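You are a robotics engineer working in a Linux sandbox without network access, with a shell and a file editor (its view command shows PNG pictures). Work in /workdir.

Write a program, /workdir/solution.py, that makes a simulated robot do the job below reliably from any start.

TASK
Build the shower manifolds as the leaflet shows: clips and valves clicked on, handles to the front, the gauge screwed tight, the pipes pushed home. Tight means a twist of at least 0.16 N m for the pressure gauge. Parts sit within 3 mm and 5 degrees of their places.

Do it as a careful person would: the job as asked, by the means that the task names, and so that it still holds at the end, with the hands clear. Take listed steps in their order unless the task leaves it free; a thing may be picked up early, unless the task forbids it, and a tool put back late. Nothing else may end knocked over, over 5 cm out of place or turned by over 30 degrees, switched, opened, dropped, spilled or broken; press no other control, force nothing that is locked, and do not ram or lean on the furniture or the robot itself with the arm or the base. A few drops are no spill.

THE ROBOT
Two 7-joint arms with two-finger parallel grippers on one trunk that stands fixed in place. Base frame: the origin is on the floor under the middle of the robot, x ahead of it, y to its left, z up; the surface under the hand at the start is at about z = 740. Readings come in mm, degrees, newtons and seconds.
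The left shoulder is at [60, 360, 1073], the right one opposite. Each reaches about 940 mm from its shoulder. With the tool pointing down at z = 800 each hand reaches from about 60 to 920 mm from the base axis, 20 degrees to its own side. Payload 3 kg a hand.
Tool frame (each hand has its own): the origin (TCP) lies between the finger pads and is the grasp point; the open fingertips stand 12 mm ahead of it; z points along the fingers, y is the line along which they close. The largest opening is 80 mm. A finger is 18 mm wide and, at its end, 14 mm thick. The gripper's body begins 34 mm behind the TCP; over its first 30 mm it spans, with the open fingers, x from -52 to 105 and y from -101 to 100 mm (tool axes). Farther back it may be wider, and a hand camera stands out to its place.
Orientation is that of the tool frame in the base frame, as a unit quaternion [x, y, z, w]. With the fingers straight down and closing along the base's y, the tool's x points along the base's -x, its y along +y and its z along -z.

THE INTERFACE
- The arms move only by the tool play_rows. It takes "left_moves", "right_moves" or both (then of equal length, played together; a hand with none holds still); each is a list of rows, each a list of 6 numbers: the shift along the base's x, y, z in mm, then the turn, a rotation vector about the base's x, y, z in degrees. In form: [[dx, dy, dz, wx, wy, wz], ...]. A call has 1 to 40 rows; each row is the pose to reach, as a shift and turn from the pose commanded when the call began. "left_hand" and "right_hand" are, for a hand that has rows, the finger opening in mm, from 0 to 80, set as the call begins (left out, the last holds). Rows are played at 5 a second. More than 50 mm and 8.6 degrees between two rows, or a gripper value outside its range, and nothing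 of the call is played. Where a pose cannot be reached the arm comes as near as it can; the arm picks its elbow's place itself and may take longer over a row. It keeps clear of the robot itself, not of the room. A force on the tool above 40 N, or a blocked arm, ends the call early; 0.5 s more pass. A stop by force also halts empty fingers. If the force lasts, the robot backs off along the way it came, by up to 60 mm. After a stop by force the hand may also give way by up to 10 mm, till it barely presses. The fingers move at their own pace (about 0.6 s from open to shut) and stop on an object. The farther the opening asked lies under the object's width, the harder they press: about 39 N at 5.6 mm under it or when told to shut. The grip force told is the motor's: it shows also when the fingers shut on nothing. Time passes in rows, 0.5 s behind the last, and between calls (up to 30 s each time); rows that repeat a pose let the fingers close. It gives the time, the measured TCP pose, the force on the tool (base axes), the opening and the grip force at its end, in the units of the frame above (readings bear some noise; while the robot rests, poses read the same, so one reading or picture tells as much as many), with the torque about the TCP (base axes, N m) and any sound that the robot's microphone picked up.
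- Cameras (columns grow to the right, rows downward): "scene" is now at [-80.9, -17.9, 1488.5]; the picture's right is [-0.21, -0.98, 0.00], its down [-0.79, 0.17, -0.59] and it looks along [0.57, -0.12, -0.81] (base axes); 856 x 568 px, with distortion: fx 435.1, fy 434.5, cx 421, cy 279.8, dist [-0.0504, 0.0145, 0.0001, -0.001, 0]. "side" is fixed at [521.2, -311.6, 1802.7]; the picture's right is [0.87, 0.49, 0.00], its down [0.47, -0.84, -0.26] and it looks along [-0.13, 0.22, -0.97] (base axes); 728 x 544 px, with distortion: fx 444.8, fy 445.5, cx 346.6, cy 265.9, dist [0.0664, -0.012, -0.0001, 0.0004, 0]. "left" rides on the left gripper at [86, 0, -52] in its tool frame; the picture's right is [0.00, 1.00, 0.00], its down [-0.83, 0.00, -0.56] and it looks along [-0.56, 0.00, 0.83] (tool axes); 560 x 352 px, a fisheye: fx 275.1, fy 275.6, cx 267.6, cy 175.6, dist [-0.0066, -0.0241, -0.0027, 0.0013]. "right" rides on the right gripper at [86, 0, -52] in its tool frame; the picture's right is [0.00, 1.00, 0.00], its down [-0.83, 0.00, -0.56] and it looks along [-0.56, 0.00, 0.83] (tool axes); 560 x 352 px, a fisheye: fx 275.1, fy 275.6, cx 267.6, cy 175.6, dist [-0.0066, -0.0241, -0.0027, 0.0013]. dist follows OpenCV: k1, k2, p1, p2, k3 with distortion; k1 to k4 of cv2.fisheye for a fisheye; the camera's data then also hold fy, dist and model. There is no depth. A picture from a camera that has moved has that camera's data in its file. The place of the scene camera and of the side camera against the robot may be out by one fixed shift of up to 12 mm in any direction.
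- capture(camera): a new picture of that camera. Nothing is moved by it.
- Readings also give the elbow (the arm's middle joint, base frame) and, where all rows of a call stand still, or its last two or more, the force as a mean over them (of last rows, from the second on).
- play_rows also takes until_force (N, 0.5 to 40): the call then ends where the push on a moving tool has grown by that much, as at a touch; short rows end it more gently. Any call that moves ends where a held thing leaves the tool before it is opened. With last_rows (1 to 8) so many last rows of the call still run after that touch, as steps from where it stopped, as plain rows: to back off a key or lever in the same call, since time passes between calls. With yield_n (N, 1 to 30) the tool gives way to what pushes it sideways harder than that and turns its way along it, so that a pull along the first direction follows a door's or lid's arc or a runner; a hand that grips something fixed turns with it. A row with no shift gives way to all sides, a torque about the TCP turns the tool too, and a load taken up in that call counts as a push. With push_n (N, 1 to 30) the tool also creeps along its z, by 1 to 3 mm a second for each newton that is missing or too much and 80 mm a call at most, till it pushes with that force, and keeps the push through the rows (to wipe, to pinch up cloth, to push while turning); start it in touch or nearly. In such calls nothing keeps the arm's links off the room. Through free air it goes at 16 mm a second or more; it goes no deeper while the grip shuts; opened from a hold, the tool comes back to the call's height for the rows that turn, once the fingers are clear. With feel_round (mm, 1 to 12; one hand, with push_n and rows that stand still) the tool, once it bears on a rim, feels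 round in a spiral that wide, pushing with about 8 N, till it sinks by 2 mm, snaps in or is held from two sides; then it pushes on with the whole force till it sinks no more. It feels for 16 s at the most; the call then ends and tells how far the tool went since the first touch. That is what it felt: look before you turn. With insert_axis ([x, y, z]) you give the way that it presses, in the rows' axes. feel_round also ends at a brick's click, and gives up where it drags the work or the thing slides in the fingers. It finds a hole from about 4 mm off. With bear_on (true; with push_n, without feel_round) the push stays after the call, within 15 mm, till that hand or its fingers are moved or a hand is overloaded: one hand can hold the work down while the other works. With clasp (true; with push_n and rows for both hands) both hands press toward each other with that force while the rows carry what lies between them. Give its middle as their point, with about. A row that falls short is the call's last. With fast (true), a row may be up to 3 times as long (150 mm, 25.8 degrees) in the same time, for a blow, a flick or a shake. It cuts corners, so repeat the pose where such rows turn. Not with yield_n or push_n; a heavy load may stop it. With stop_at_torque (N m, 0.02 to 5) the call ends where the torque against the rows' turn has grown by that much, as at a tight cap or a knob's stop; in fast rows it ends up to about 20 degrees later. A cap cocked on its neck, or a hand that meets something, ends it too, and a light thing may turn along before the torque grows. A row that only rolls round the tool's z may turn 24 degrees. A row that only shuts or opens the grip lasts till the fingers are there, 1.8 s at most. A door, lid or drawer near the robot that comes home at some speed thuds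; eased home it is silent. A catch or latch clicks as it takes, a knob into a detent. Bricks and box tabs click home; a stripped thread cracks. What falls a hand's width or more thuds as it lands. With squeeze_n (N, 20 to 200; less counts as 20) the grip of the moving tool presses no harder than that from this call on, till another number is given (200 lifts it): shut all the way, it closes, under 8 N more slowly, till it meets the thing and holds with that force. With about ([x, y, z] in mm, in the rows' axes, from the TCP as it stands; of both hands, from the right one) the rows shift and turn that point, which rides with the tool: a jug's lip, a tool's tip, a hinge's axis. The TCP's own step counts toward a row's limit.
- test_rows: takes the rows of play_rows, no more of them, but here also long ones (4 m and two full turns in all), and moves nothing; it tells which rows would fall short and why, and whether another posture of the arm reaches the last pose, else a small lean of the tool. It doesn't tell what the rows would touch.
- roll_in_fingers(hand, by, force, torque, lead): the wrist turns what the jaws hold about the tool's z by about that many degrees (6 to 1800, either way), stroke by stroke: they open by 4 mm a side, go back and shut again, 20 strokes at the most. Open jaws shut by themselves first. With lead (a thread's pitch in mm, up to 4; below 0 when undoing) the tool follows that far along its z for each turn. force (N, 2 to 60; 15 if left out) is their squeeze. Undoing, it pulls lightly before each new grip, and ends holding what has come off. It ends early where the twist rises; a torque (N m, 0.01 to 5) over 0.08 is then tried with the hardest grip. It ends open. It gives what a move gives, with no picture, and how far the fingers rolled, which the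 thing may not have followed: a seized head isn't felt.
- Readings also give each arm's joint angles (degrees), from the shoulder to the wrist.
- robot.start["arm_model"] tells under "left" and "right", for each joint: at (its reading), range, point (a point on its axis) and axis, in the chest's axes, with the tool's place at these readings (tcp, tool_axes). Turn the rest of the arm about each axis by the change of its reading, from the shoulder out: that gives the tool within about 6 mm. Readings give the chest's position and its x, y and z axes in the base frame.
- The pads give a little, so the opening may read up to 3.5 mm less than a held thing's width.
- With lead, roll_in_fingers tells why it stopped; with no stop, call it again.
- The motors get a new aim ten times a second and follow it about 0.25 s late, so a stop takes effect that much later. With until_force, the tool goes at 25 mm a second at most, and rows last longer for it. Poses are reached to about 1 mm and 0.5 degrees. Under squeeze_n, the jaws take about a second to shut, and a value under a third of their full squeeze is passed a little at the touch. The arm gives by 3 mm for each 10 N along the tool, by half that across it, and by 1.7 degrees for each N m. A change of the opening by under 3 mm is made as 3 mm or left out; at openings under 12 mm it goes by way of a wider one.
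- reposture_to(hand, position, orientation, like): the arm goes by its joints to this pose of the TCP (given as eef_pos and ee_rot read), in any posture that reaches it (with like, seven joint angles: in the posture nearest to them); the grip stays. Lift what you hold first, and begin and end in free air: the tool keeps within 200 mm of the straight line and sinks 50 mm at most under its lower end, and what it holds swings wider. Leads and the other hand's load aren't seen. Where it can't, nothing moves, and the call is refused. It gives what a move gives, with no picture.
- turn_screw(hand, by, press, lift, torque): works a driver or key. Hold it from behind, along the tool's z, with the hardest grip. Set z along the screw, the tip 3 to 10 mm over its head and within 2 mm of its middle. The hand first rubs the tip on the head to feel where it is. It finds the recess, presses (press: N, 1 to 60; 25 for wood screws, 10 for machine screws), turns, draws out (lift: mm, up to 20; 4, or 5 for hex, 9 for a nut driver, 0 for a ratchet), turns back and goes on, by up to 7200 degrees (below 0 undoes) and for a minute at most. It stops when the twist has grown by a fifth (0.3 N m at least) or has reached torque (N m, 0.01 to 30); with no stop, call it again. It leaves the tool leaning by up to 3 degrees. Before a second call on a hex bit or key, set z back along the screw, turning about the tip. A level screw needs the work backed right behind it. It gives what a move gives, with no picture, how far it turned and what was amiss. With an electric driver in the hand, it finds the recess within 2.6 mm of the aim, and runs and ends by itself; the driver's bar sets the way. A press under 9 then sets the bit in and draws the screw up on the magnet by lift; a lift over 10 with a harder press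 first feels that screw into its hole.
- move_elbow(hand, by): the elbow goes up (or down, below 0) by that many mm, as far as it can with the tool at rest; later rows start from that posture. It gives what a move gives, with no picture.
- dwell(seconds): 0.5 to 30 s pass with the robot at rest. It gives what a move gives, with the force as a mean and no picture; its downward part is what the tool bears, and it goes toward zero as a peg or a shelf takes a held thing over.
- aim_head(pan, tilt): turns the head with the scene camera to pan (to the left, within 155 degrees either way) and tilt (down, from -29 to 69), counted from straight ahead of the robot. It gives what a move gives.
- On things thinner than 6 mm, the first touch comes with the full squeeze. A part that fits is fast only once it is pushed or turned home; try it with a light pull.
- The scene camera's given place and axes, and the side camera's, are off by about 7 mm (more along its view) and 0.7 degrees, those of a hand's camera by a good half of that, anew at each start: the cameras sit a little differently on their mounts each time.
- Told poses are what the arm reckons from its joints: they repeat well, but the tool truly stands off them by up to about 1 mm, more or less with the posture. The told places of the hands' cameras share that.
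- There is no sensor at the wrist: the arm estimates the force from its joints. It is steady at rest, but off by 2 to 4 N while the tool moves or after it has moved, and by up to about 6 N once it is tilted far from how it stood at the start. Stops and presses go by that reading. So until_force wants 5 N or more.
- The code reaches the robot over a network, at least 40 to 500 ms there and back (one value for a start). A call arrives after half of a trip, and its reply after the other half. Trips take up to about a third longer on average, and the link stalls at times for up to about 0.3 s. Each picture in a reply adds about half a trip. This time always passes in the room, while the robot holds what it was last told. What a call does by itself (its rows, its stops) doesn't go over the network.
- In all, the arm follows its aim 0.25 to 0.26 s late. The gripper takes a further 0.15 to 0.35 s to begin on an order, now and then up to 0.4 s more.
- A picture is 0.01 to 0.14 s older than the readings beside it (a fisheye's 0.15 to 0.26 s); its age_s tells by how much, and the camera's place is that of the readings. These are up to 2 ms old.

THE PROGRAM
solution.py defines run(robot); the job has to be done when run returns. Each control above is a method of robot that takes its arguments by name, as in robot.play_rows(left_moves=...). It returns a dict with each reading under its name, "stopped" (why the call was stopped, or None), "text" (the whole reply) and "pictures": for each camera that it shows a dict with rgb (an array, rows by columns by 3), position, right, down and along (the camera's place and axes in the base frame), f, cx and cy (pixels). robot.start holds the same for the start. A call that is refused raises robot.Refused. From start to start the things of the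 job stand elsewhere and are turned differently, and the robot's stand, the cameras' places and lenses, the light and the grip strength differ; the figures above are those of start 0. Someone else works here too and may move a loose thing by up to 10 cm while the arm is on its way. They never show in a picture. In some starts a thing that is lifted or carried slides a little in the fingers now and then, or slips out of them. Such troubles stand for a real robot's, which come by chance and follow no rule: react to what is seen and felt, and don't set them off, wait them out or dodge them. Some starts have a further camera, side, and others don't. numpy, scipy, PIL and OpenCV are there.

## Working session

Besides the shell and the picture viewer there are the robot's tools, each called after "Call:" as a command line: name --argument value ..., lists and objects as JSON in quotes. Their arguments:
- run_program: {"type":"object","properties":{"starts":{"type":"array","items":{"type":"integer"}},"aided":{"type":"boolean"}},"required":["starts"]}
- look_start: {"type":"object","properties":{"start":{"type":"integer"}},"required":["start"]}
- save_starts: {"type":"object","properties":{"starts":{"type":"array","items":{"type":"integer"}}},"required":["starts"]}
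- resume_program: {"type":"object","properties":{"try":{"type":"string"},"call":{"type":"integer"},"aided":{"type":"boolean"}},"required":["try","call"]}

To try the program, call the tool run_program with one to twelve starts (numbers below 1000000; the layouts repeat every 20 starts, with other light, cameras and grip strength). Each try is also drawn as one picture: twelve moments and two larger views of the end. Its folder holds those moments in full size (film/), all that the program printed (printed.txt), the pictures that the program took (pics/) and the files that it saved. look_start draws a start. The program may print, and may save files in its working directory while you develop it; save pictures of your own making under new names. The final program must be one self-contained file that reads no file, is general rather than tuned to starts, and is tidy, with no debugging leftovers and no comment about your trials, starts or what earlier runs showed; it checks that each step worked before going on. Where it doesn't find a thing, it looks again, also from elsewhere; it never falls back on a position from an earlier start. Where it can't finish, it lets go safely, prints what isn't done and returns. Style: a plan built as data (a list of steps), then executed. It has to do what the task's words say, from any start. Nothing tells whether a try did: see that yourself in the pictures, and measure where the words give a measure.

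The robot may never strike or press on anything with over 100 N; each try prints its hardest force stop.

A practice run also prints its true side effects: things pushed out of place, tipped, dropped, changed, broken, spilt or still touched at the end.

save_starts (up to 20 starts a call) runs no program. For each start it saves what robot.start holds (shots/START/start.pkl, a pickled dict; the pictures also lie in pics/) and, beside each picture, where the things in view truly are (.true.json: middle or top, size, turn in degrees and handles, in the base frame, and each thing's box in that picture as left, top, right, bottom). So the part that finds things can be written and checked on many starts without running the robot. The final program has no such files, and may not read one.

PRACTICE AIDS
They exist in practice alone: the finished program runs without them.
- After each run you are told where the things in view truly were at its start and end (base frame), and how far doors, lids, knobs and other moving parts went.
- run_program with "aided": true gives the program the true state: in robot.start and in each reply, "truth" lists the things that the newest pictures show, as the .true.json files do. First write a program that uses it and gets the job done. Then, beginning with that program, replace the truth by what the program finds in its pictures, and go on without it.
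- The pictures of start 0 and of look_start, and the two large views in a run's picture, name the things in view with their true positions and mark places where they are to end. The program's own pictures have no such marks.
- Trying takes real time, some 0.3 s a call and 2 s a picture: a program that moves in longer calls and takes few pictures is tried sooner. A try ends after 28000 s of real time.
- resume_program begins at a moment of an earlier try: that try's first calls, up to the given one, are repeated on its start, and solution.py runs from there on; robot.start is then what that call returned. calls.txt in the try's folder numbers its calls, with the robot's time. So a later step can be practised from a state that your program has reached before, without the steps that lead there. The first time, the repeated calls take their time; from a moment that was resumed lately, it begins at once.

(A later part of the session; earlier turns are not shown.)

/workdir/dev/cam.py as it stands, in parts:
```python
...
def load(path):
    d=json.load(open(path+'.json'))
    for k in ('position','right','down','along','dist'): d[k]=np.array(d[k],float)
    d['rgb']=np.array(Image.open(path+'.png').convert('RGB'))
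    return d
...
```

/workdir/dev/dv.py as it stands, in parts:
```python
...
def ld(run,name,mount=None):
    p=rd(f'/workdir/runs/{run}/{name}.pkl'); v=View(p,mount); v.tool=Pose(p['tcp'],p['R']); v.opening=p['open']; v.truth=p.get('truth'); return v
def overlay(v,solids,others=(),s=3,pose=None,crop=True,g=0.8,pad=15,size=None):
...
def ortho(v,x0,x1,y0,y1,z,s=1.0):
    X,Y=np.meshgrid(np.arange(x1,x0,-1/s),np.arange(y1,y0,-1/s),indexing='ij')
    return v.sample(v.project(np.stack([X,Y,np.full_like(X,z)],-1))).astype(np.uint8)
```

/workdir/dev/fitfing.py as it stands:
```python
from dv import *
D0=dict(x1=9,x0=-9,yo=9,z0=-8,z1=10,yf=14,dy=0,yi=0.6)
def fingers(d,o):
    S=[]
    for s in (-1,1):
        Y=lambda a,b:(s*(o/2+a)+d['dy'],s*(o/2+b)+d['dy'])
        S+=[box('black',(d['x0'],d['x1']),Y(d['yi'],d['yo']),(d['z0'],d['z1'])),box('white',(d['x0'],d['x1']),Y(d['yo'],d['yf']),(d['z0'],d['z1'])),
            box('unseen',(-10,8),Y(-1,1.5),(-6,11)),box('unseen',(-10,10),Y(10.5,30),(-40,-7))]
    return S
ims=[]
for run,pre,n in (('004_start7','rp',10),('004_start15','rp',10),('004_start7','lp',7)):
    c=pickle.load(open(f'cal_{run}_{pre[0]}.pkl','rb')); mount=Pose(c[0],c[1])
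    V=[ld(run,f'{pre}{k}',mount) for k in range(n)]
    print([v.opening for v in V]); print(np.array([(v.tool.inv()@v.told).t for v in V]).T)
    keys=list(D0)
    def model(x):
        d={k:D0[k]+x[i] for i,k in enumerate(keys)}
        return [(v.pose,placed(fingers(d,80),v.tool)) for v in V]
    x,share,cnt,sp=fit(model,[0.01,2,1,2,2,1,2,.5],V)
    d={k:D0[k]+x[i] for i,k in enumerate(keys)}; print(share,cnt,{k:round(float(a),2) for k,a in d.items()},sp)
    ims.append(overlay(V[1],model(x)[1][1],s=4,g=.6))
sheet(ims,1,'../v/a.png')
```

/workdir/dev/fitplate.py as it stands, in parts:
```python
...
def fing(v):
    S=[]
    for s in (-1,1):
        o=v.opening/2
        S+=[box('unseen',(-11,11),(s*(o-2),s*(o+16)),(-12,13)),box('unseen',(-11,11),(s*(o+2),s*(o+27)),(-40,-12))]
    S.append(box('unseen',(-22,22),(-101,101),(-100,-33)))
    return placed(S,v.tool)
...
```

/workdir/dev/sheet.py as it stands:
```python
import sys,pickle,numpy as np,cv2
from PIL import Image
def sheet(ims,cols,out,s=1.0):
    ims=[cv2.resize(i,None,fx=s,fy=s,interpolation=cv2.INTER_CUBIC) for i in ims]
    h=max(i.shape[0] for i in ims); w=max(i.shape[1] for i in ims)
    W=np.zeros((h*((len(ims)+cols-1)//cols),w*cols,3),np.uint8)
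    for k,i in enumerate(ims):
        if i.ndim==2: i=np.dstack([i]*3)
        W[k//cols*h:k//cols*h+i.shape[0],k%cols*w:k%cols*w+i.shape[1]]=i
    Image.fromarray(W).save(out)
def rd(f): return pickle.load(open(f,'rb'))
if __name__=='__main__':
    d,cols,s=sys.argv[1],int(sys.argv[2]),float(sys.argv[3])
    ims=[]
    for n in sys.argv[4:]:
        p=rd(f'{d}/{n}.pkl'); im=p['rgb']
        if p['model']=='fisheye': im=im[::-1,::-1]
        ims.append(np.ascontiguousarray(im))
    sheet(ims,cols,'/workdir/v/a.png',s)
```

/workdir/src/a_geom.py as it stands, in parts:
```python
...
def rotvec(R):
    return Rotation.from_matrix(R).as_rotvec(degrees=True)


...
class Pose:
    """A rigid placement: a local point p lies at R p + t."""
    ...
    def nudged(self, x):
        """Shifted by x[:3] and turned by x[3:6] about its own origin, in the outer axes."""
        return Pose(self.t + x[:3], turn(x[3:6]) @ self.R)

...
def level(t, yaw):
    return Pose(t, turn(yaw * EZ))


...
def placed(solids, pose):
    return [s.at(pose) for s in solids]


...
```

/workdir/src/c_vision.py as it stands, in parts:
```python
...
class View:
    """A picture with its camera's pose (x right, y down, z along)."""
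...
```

View /workdir/v/a.png

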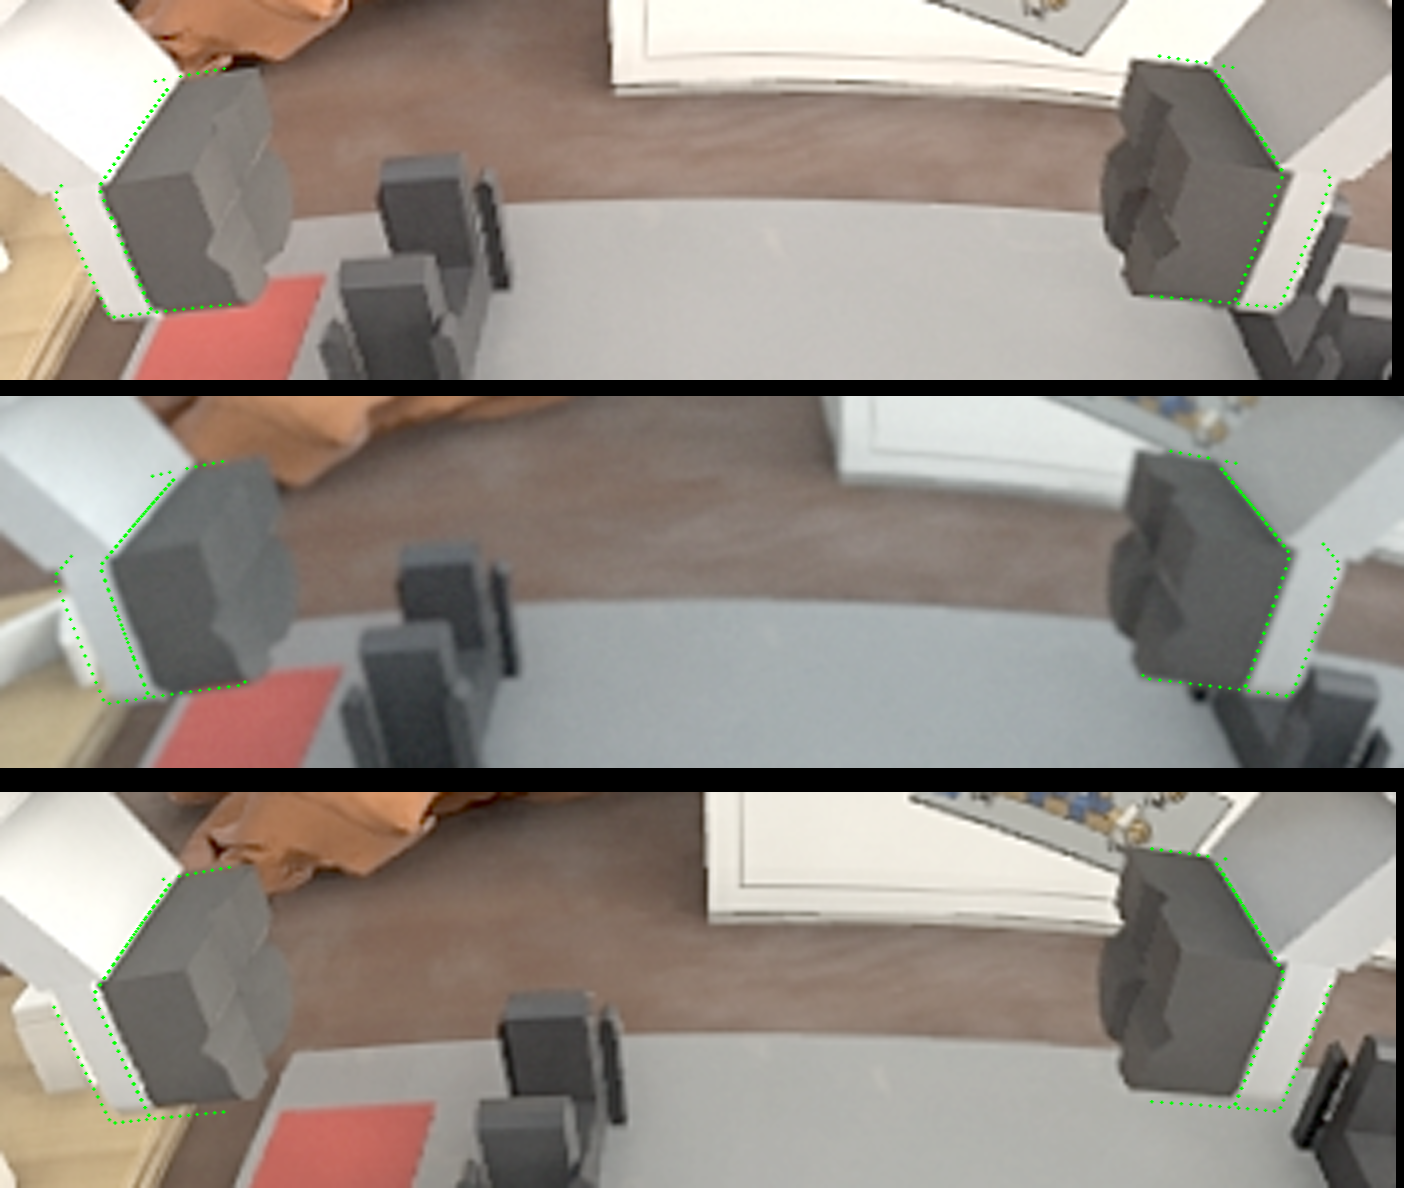

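```bash
cd /workdir/dev; python3 -c "
from dv import *
for run,names in (('002_start0',['leaf0','leaf3','leaf8','plate0','cr0','cr1','cr2','tray0','tray1','l0','l1','l2','l3']),('004_start7',['rp%d'%k for k in range(10)]+['rt%d'%k for k in range(5)]+['lt%d'%k for k in range(5)]+['lp%d'%k for k in range(7)])):
    for n in names:
        v=ld(run,n); print(run,n,v.tool.t,'d',v.told.t-v.tool((86,0,-52)),rotvec((v.tool.inv()@v.told).R))
for s in range(8):
    st=rd(f'../shots/{s}/start.pkl')
    print(s,[ (st['pictures'][a]['position']-Pose(st[a+'_eef_pos'],Rotation.from_quat(st[a+'_ee_rot']).as_matrix())((86,0,-52))) for a in ('left','right')])
"
```

```text
002_start0 leaf0 [ 774.7 -124.9 1005.4] d [ 0.42 -1.38 -1.42] [-26.98 -26.73  87.23]
002_start0 leaf3 [ 740.6 -432.9 1005.4] d [ 0.52 -1.48 -1.52] [-26.98 -26.73  87.23]
002_start0 leaf8 [ 721.  -117.9  886.9] d [ 0.15 -0.92 -1.13] [-26.93 -26.84  87.1 ]
002_start0 plate0 [ 443.5 -120.4  923. ] d [ 0.23 -1.07 -1.16] [-26.91 -26.76  87.01]
002_start0 cr0 [407.2 -25.2 833.8] d [ 0.  -1.3 -1.3] [-26.94 -26.8   87.12]
002_start0 cr1 [ 407.2 -215.3  833.5] d [ 0.3  -1.27 -0.9 ] [-26.98 -26.73  87.01]
002_start0 cr2 [ 403.6 -209.3  833.6] d [ 0.17 -1.2  -0.98] [-26.87 -26.89  87.16]
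002_start0 tray0 [ 413.6 -460.9  952.9] d [ 0.33 -1.1  -0.76] [-26.86 -26.75  87.06]
002_start0 tray1 [ 310.5 -460.3  870.7] d [ 0.6  -1.4  -1.47] [-26.91 -26.7   87.09]
002_start0 l0 [443.4 199.7 952.4] d [-2.1   0.73  0.2 ] [-26.96 -26.73  87.09]
002_start0 l1 [602.8 139.4 815.7] d [-2.2   0.54  0.1 ] [-26.91 -26.75  87.18]
002_start0 l2 [503.6 145.3 823.6] d [-1.74  0.22  0.01] [-26.86 -26.82  87.11]
002_start0 l3 [479.3 236.  869.7] d [-1.83 -0.3  -0.22] [-26.94 -26.95  87.09]
004_start7 rp0 [ 425.4 -123.1  917.7] d [-1.5  -0.08 -0.4 ] [-26.94 -26.72  87.08]
004_start7 rp1 [420.9 -73.8 850.5] d [-1.4  0.1 -1.1] [-26.89 -26.8   87.05]
004_start7 rp2 [ 429.8 -137.6  888.7] d [-1.32 -0.39 -0.8 ] [-26.97 -26.83  87.03]
004_start7 rp3 [441.9 -89.4 858.2] d [-1.05 -0.35 -0.74] [-26.81 -26.92  87.1 ]
004_start7 rp4 [ 441.6 -108.9  918.1] d [-1.01 -0.52 -0.56] [-26.81 -26.84  87.13]
004_start7 rp5 [ 429.6 -109.4  888.4] d [-1.02  0.73 -0.75] [-26.83 -26.71  87.13]
004_start7 rp6 [ 381.4 -205.   810.9] d [-0.78 -0.37 -0.92] [-26.85 -26.77  87.08]
004_start7 rp7 [ 390.4 -209.3  810.1] d [-0.89 -0.34 -0.67] [-26.83 -26.79  87.06]
004_start7 rp8 [ 394.9 -218.5  810.3] d [-1.5  0.1 -0.6] [-26.92 -26.71  87.04]
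004_start7 rp9 [ 420.7 -218.3  796.9] d [-1.45 -0.08 -0.85] [-26.81 -26.81  87.07]
004_start7 rt0 [ 429.6 -463.2  987.4] d [-1.37 -0.24 -0.43] [-26.82 -26.77  86.98]
004_start7 rt1 [ 414.4 -470.1  986.8] d [-1.2  -0.54 -0.3 ] [-26.79 -26.82  87.06]
004_start7 rt2 [ 421.9 -492.3  985.4] d [-1.1  -0.42 -0.92] [-26.79 -26.86  87.05]
004_start7 rt3 [ 361.6 -463.4  937.7] d [-1.3  -0.14 -0.8 ] [-26.86 -26.69  87.12]
004_start7 rt4 [ 348.9 -444.8  904.9] d [-1.32  0.17 -0.69] [-26.78 -26.71  87.12]
004_start7 lt0 [449.5 185.9 977.7] d [ 0.53  1.01 -0.1 ] [-26.93 -26.76  86.97]
004_start7 lt1 [434.4 194.3 978. ] d [0.4  1.14 0.2 ] [-26.76 -26.66  87.04]
004_start7 lt2 [441.6 217.6 936.5] d [0.79 1.5  0.18] [-26.86 -26.76  87.03]
004_start7 lt3 [382.1 186.5 928.1] d [ 0.29  0.66 -0.14] [-26.84 -26.78  87.03]
004_start7 lt4 [381.8 131.3 853.5] d [ 0.7  1.5 -0.1] [-26.79 -26.72  87.03]
004_start7 lp0 [ 429.5 -102.1  927.3] d [0.12 1.14 0.19] [-26.8  -26.87  87.14]
004_start7 lp1 [423.9 -51.3 860.4] d [ 0.22  0.84 -0.3 ] [-26.91 -26.73  87.2 ]
004_start7 lp2 [433.3 -84.1 895.6] d [ 0.19  1.52 -0.19] [-26.9  -26.68  86.94]
004_start7 lp3 [445.5 -11.8 865.5] d [ 0.5   1.26 -0.31] [-26.82 -26.68  87.13]
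004_start7 lp4 [445.6 -65.  897.8] d [ 0.8   1.76 -0.2 ] [-26.87 -26.8   87.04]
004_start7 lp5 [432.5 -62.6 871.2] d [ 0.27  0.65 -0.31] [-26.87 -26.76  87.11]
004_start7 lp6 [387.4  41.4 794. ] d [ 0.72  1.27 -0.06] [-26.71 -26.72  87.01]
0 [array([-2.4 ,  0.27, -0.1 ]), array([ 0.2, -1.2, -1. ])]
1 [array([-0.4, -1.2,  0. ]), array([ 0.4 ,  1.27, -0.8 ])]
2 [array([-0.2, -1.9,  0.2]), array([ 1. ,  1.1, -1.2])]
3 [array([ 1.4, -0.6, -0.2]), array([-1.1 ,  1.5 , -1.03])]
4 [array([-1.  , -1.53,  0.1 ]), array([ 0.8 ,  0.5 , -1.03])]
5 [array([-0.9, -1.4,  0. ]), array([ 0.7 ,  0.57, -0.93])]
6 [array([-1.8 , -0.23, -0.1 ]), array([ 0.6 , -0.3 , -0.97])]
7 [array([0.3, 0.7, 0.1]), array([-1.2, -0.1, -0.7])]
```

```bash
cd /workdir/dev; cat >> dv.py <<'EOF'
NOM=Pose((86,0,-52),Rotation.from_matrix(np.array([[0,1,0],[-0.8268,0,-0.5625],[-0.5625,0,0.8268]]).T).as_matrix())
_ld=ld
def ld(run,name,mount=None):
    v=_ld(run,name,mount); v.read=v.tool; v.tool=v.told@NOM.inv(); return v
EOF
sed -i 's/^    print(\[v.opening.*$//' fitfing.py; python3 fitfing.py; python3 -c "
from dv import *
print(np.mean([rotvec(ld('004_start7',f'rp{k}').read.R.T@ld('004_start7',f'rp{k}').tool.R) for k in range(10)],0))
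print(np.mean([rotvec(ld('004_start7',f'lp{k}').read.R.T@ld('004_start7',f'lp{k}').tool.R) for k in range(7)],0))"
```

```text
0.9230769230769231 1430 {'x1': 9.0, 'x0': -10.26, 'yo': 8.92, 'z0': -5.61, 'z1': 8.46, 'yf': 13.76, 'dy': 0.17, 'yi': 0.6} [0.01 0.14 0.03 0.03 0.05 0.04 0.02 0.5 ]
0.9178082191780822 1460 {'x1': 9.0, 'x0': -10.09, 'yo': 8.91, 'z0': -5.31, 'z1': 9.28, 'yf': 13.9, 'dy': 0.1, 'yi': 0.6} [0.01 0.22 0.02 0.03 0.05 0.04 0.02 0.5 ]
0.8440643863179075 994 {'x1': 9.0, 'x0': -10.04, 'yo': 8.84, 'z0': -6.0, 'z1': 7.91, 'yf': 13.7, 'dy': 0.19, 'yi': 0.6} [0.01 0.18 0.03 0.04 0.06 0.06 0.02 0.5 ]
[-0.05 -0.02 -0.  ]
[-0.06  0.02 -0.01]
```

```bash
cd /workdir/dev; cat > fitparts.py <<'EOF'
from dv import *
from fitplate import fing
def valve(d,c):
    return [rod(c,d['r0'],(0,d['a'])),rod('brass',d['rm'],(d['a'],d['b'])),rod(c,d['r1'],(d['b'],d['h'])),rod('hole',d['rh'],(d['h']-1,d['h']+.02)),rod('hole',d['rh0'],(-.02,1)),
      rod('brass',3,(-19,-10),0,(0,0,d['s'])),box(c,(-d['x1'],-d['x0']),(-d['w'],d['w']),(d['z0'],d['z1']))]
DV=dict(r0=12.5,a=22,rm=11.5,b=42,r1=12.5,h=64,rh=8,rh0=8,s=32,x0=19,x1=28.5,w=4,z0=16,z1=48)
def pipe(d,c): return [rod(c,d['r'],(0,d['h'])),rod('hole',d['rh'],(d['h']-1,d['h']+.02))]
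DP=dict(r=7.5,h=90,rh=5)
def clip(d,c): return [box('white',(-d['l'],d['l']),(-d['w'],d['w']),(d['h']-d['t'],d['h']))]+[box('white',(s*d['i'],s*d['l']),(-d['w'],d['w']),(0,d['h']-d['t'])) for s in (-1,1)]
DC=dict(l=25.5,w=8,h=30,t=5,i=21)
def gauge(d,c): return [rod('black',d['r'],(d['a'],d['h'])),rod('white',d['rd'],(d['h']-1,d['h']+.02)),rod('brass',d['rs'],(0,d['a']))]
DG=dict(r=25,a=24,h=46,rd=22.5,rs=8)
def man(d,c):
    S=[box('brass',(-d['l0'],d['l1']),(-12,12),(0,d['h'])),rod('unseen',14.6,(-d['n0'],-d['l0']),0,(0,0,12)),rod('unseen',14.6,(d['l1'],d['l1']+15),0,(0,0,12)),rod(c,d['r'],(-d['e'],-d['n0']),0,(0,0,12))]
    for s in (-1,1): S.append(box(c,(s*d['p']/2-d['b'],s*d['p']/2+d['b']),(-d['w'],d['w']),(-.1,d['h']+.1)))
    for k in (-1,0,1):
        S.append(rod('brass',11,(d['h'],d['hb']),2,(k*d['p'],0,0)))
        S.append(rod('copper',d['rs'],(d['hb'],d['hs']),2,(k*d['p'],0,0)) if (c=='blue' or k<1) else rod('unseen',6,(d['hb'],40),2,(k*d['p'],0,0)))
    return S
DM=dict(l0=105,l1=105,h=24,n0=118,e=154,r=11,p=56,b=9,w=12.1,hb=28,rs=7.5,hs=48)
def dofit(V,f,D,c,pose,sig,sd=1.5):
    keys=list(D); d=dict(D)
    for s,spans in ((0,(8,5,4)),(sd,(4,3,2,2))):
        def model(x):
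            S=placed(f({k:d[k]+x[6+i] for i,k in enumerate(keys)},c),pose.nudged(x[:6])); return [(v.pose,S) for v in V]
        x,share,cnt,sp=fit(model,sig+[s]*len(keys),V,spans=spans)
        pose=pose.nudged(x[:6]); d={k:d[k]+x[6+i] for i,k in enumerate(keys)}
    print(f.__name__,c,round(share,2),cnt,pose.t,rotvec(pose.R),' '.join(f'{k}={a:.1f}' for k,a in d.items()))
    return pose,d
if __name__=='__main__':
  ims=[]
  for run in ('004_start7','004_start15'):
    c=pickle.load(open(f'cal_{run}_r.pkl','rb')); V=[ld(run,f'rt{k}',Pose(c[0],c[1])) for k in range(9)]
    for v in V: v.blockers=fing(v)
    T=V[0].truth; pp=[]
    for t in T:
        col=t['name'].split()[0]; C=np.array(t['centre'])
        if 'valve' in t['name'] and t['tilt']==0:
            P=level(C-[0,0,32],t['yaw']+90)@Pose((8,0,0)); P,d=dofit(V,valve,DV,col,P,[3,3,2,.1,.1,3])
            if len(ims)<1: ims.append(overlay(V[8],placed(valve(d,col),P),size=450))
        if 'pipe' in t['name']:
            P,d=dofit(V,pipe,DP,col,Pose(C-[0,0,45]),[3,3,2,.1,.1,0]); pp.append(P.t)
    P,d=dofit(V,gauge,DG,'',Pose(pp[4]-[75,0,0]),[4,4,.1,.1,.1,0],3); ims.append(overlay(V[7],placed(gauge(d,col),P),size=450))
  run='004_start7'; c=pickle.load(open(f'cal_{run}_l.pkl','rb')); V=[ld(run,f'lt{k}',Pose(c[0],c[1])) for k in range(8)]
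  for v in V: v.blockers=fing(v)
  for t in V[0].truth:
    C=np.array(t['centre'])
    if 'manifold' in t['name']:
        col='red' if 'hot' in t['name'] else 'blue'; P,d=dofit(V,man,DM,col,level(C-[0,0,23],t['yaw'])@Pose((17,0,0)),[3,3,2,.1,.1,1],2); ims.append(overlay(V[7],placed(man(d,col),P),size=900))
    if 'clip' in t['name'] and t['tilt']==0:
        P,d=dofit(V,clip,DC,'',level(C-[0,0,15],t['yaw']+90),[3,3,2,.1,.1,3]); ims.append(overlay(V[5],placed(clip(d,col),P),size=450))
  sheet([ims[0],ims[1],ims[2],ims[-1]],4,'../v/a.png'); sheet(ims[3:5],2,'../v/b.png')
  from PIL import Image
  sheet([np.array(Image.open(f'../v/{n}.png')) for n in 'ab'],1,'../v/a.png')
EOF
python3 fitparts.py
```

```text
pipe red 0.91 338 [ 532.57 -383.05  752.43] [0.05 0.02 0.  ] r=7.8 h=90.0 rh=5.3
pipe red 0.84 412 [ 533.71 -458.01  752.52] [-0.   -0.02  0.  ] r=7.9 h=89.8 rh=5.4
pipe blue 0.99 379 [ 457.79 -384.26  752.01] [-0.02  0.    0.  ] r=7.8 h=90.1 rh=5.4
pipe blue 0.97 531 [ 459.12 -459.26  751.96] [-0.01 -0.01 -0.  ] r=7.8 h=90.0 rh=5.4
pipe blue 0.86 525 [ 460.15 -534.08  752.36] [ 0.01 -0.04 -0.  ] r=7.8 h=89.7 rh=5.4
valve red 0.91 953 [ 382.87 -385.56  751.68] [0.06 0.   1.96] r0=12.6 a=19.7 rm=11.5 b=42.4 r1=12.9 h=63.1 rh=8.1 rh0=8.0 s=32.0 x0=17.4 x1=27.2 w=4.4 z0=16.1 z1=47.5
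valve blue 0.75 1006 [ 304.28 -461.96  750.67] [ 0.05 -0.08 -0.23] r0=12.2 a=21.6 rm=11.3 b=43.5 r1=12.9 h=63.5 rh=8.2 rh0=8.0 s=31.9 x0=16.8 x1=27.4 w=4.0 z0=15.5 z1=47.4
valve blue 0.66 1123 [ 305.76 -536.78  750.6 ] [-0.02 -0.07 -0.14] r0=11.6 a=22.1 rm=11.5 b=43.5 r1=13.0 h=63.5 rh=8.1 rh0=8.0 s=31.9 x0=16.7 x1=27.8 w=3.8 z0=16.5 z1=47.3
gauge  0.91 879 [ 385.65 -535.36  752.15] [ 0.01  0.06 -0.  ] r=24.8 a=26.2 h=45.7 rd=22.1 rs=10.8
pipe red 0.92 302 [ 650.12 -306.06  751.6 ] [ 0.02  0.02 -0.  ] r=7.7 h=89.7 rh=5.1
pipe red 0.91 348 [ 652.4  -381.49  752.03] [ 0.05  0.   -0.  ] r=7.8 h=89.8 rh=5.1
pipe blue 0.96 359 [ 574.79 -308.98  751.68] [ 0.02 -0.01  0.  ] r=7.7 h=90.0 rh=5.2
pipe blue 0.92 466 [ 577.31 -384.25  751.85] [-0.02 -0.01  0.  ] r=7.7 h=89.9 rh=5.4
pipe blue 0.8 429 [ 579.8  -459.3   752.09] [ 0.   -0.02  0.  ] r=7.7 h=90.0 rh=5.4
valve red 0.94 757 [ 499.42 -311.85  751.32] [ 0.03 -0.04  3.1 ] r0=12.5 a=20.8 rm=11.3 b=42.3 r1=12.9 h=63.5 rh=8.1 rh0=8.0 s=32.1 x0=17.5 x1=27.2 w=4.3 z0=15.7 z1=47.4
valve red 0.91 829 [ 502.36 -387.07  751.05] [ 0.06 -0.02  2.24] r0=12.4 a=19.9 rm=11.2 b=42.6 r1=13.0 h=63.4 rh=8.2 rh0=8.0 s=31.9 x0=17.1 x1=27.3 w=4.2 z0=15.8 z1=47.6
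valve blue 0.91 834 [ 419.26 -314.83  751.27] [ 0.01 -0.03  2.72] r0=12.6 a=21.0 rm=11.6 b=42.2 r1=13.0 h=63.2 rh=8.1 rh0=8.0 s=31.8 x0=17.3 x1=27.1 w=4.3 z0=15.8 z1=47.5
valve blue 0.79 1089 [ 424.77 -465.08  750.61] [-0.01 -0.12  2.29] r0=12.4 a=21.2 rm=11.5 b=43.4 r1=12.9 h=63.3 rh=8.1 rh0=8.0 s=31.5 x0=17.1 x1=26.8 w=4.4 z0=16.3 z1=47.8
gauge  0.12 772 [ 504.04 -457.62  752.08] [-0.  0.  0.] r=23.5 a=21.4 h=45.7 rd=21.1 rs=6.6
man red 0.79 1152 [466.54 281.4  764.21] [0.07 0.02 0.66] l0=103.1 l1=105.2 h=21.1 n0=118.0 e=157.4 r=10.7 p=55.3 b=9.2 w=12.0 hb=26.5 rs=7.2 hs=45.8
man blue 0.76 1657 [466.83 200.16 762.82] [-0.1   0.1   0.38] l0=104.7 l1=104.0 h=23.0 n0=118.0 e=158.0 r=10.9 p=55.2 b=9.2 w=11.8 hb=27.2 rs=7.3 hs=46.6
clip  0.86 429 [571.1  123.75 753.67] [-0.04  0.01  0.34] l=24.7 w=7.6 h=29.5 t=5.1 i=22.0
```

View /workdir/v/a.png

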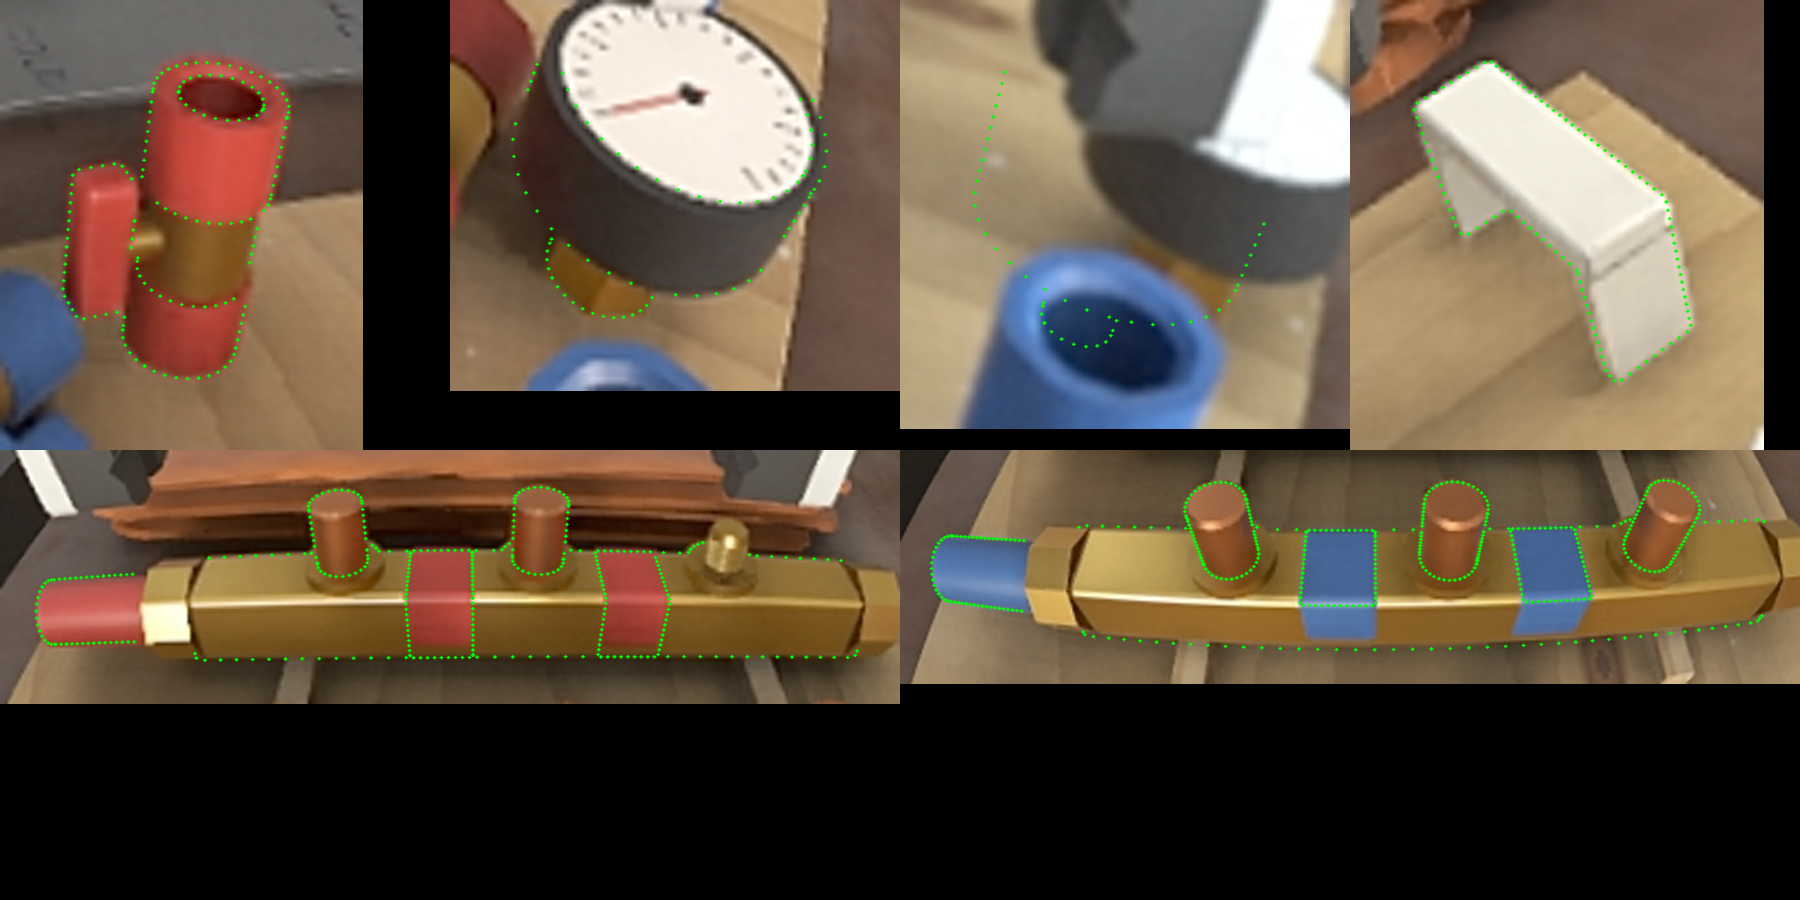

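```bash
cd /workdir/dev; python3 -c "
from dv import *
import json
ims=[]
for s in range(8,20):
    st=rd(f'../shots/{s}/start.pkl'); v=View(st['pictures']['scene'])
    c=[t for t in json.load(open(f'../shots/{s}/pics/000_scene.true.json'))['things'] if t['name']=='cold manifold'][0]['centre']
    ims.append(ortho(v,c[0]-250,c[0]+400,c[1]-900,c[1]+250,752,0.52))
sheet(ims,3,'../v/a.png')
"
```

```text
(no output)
```

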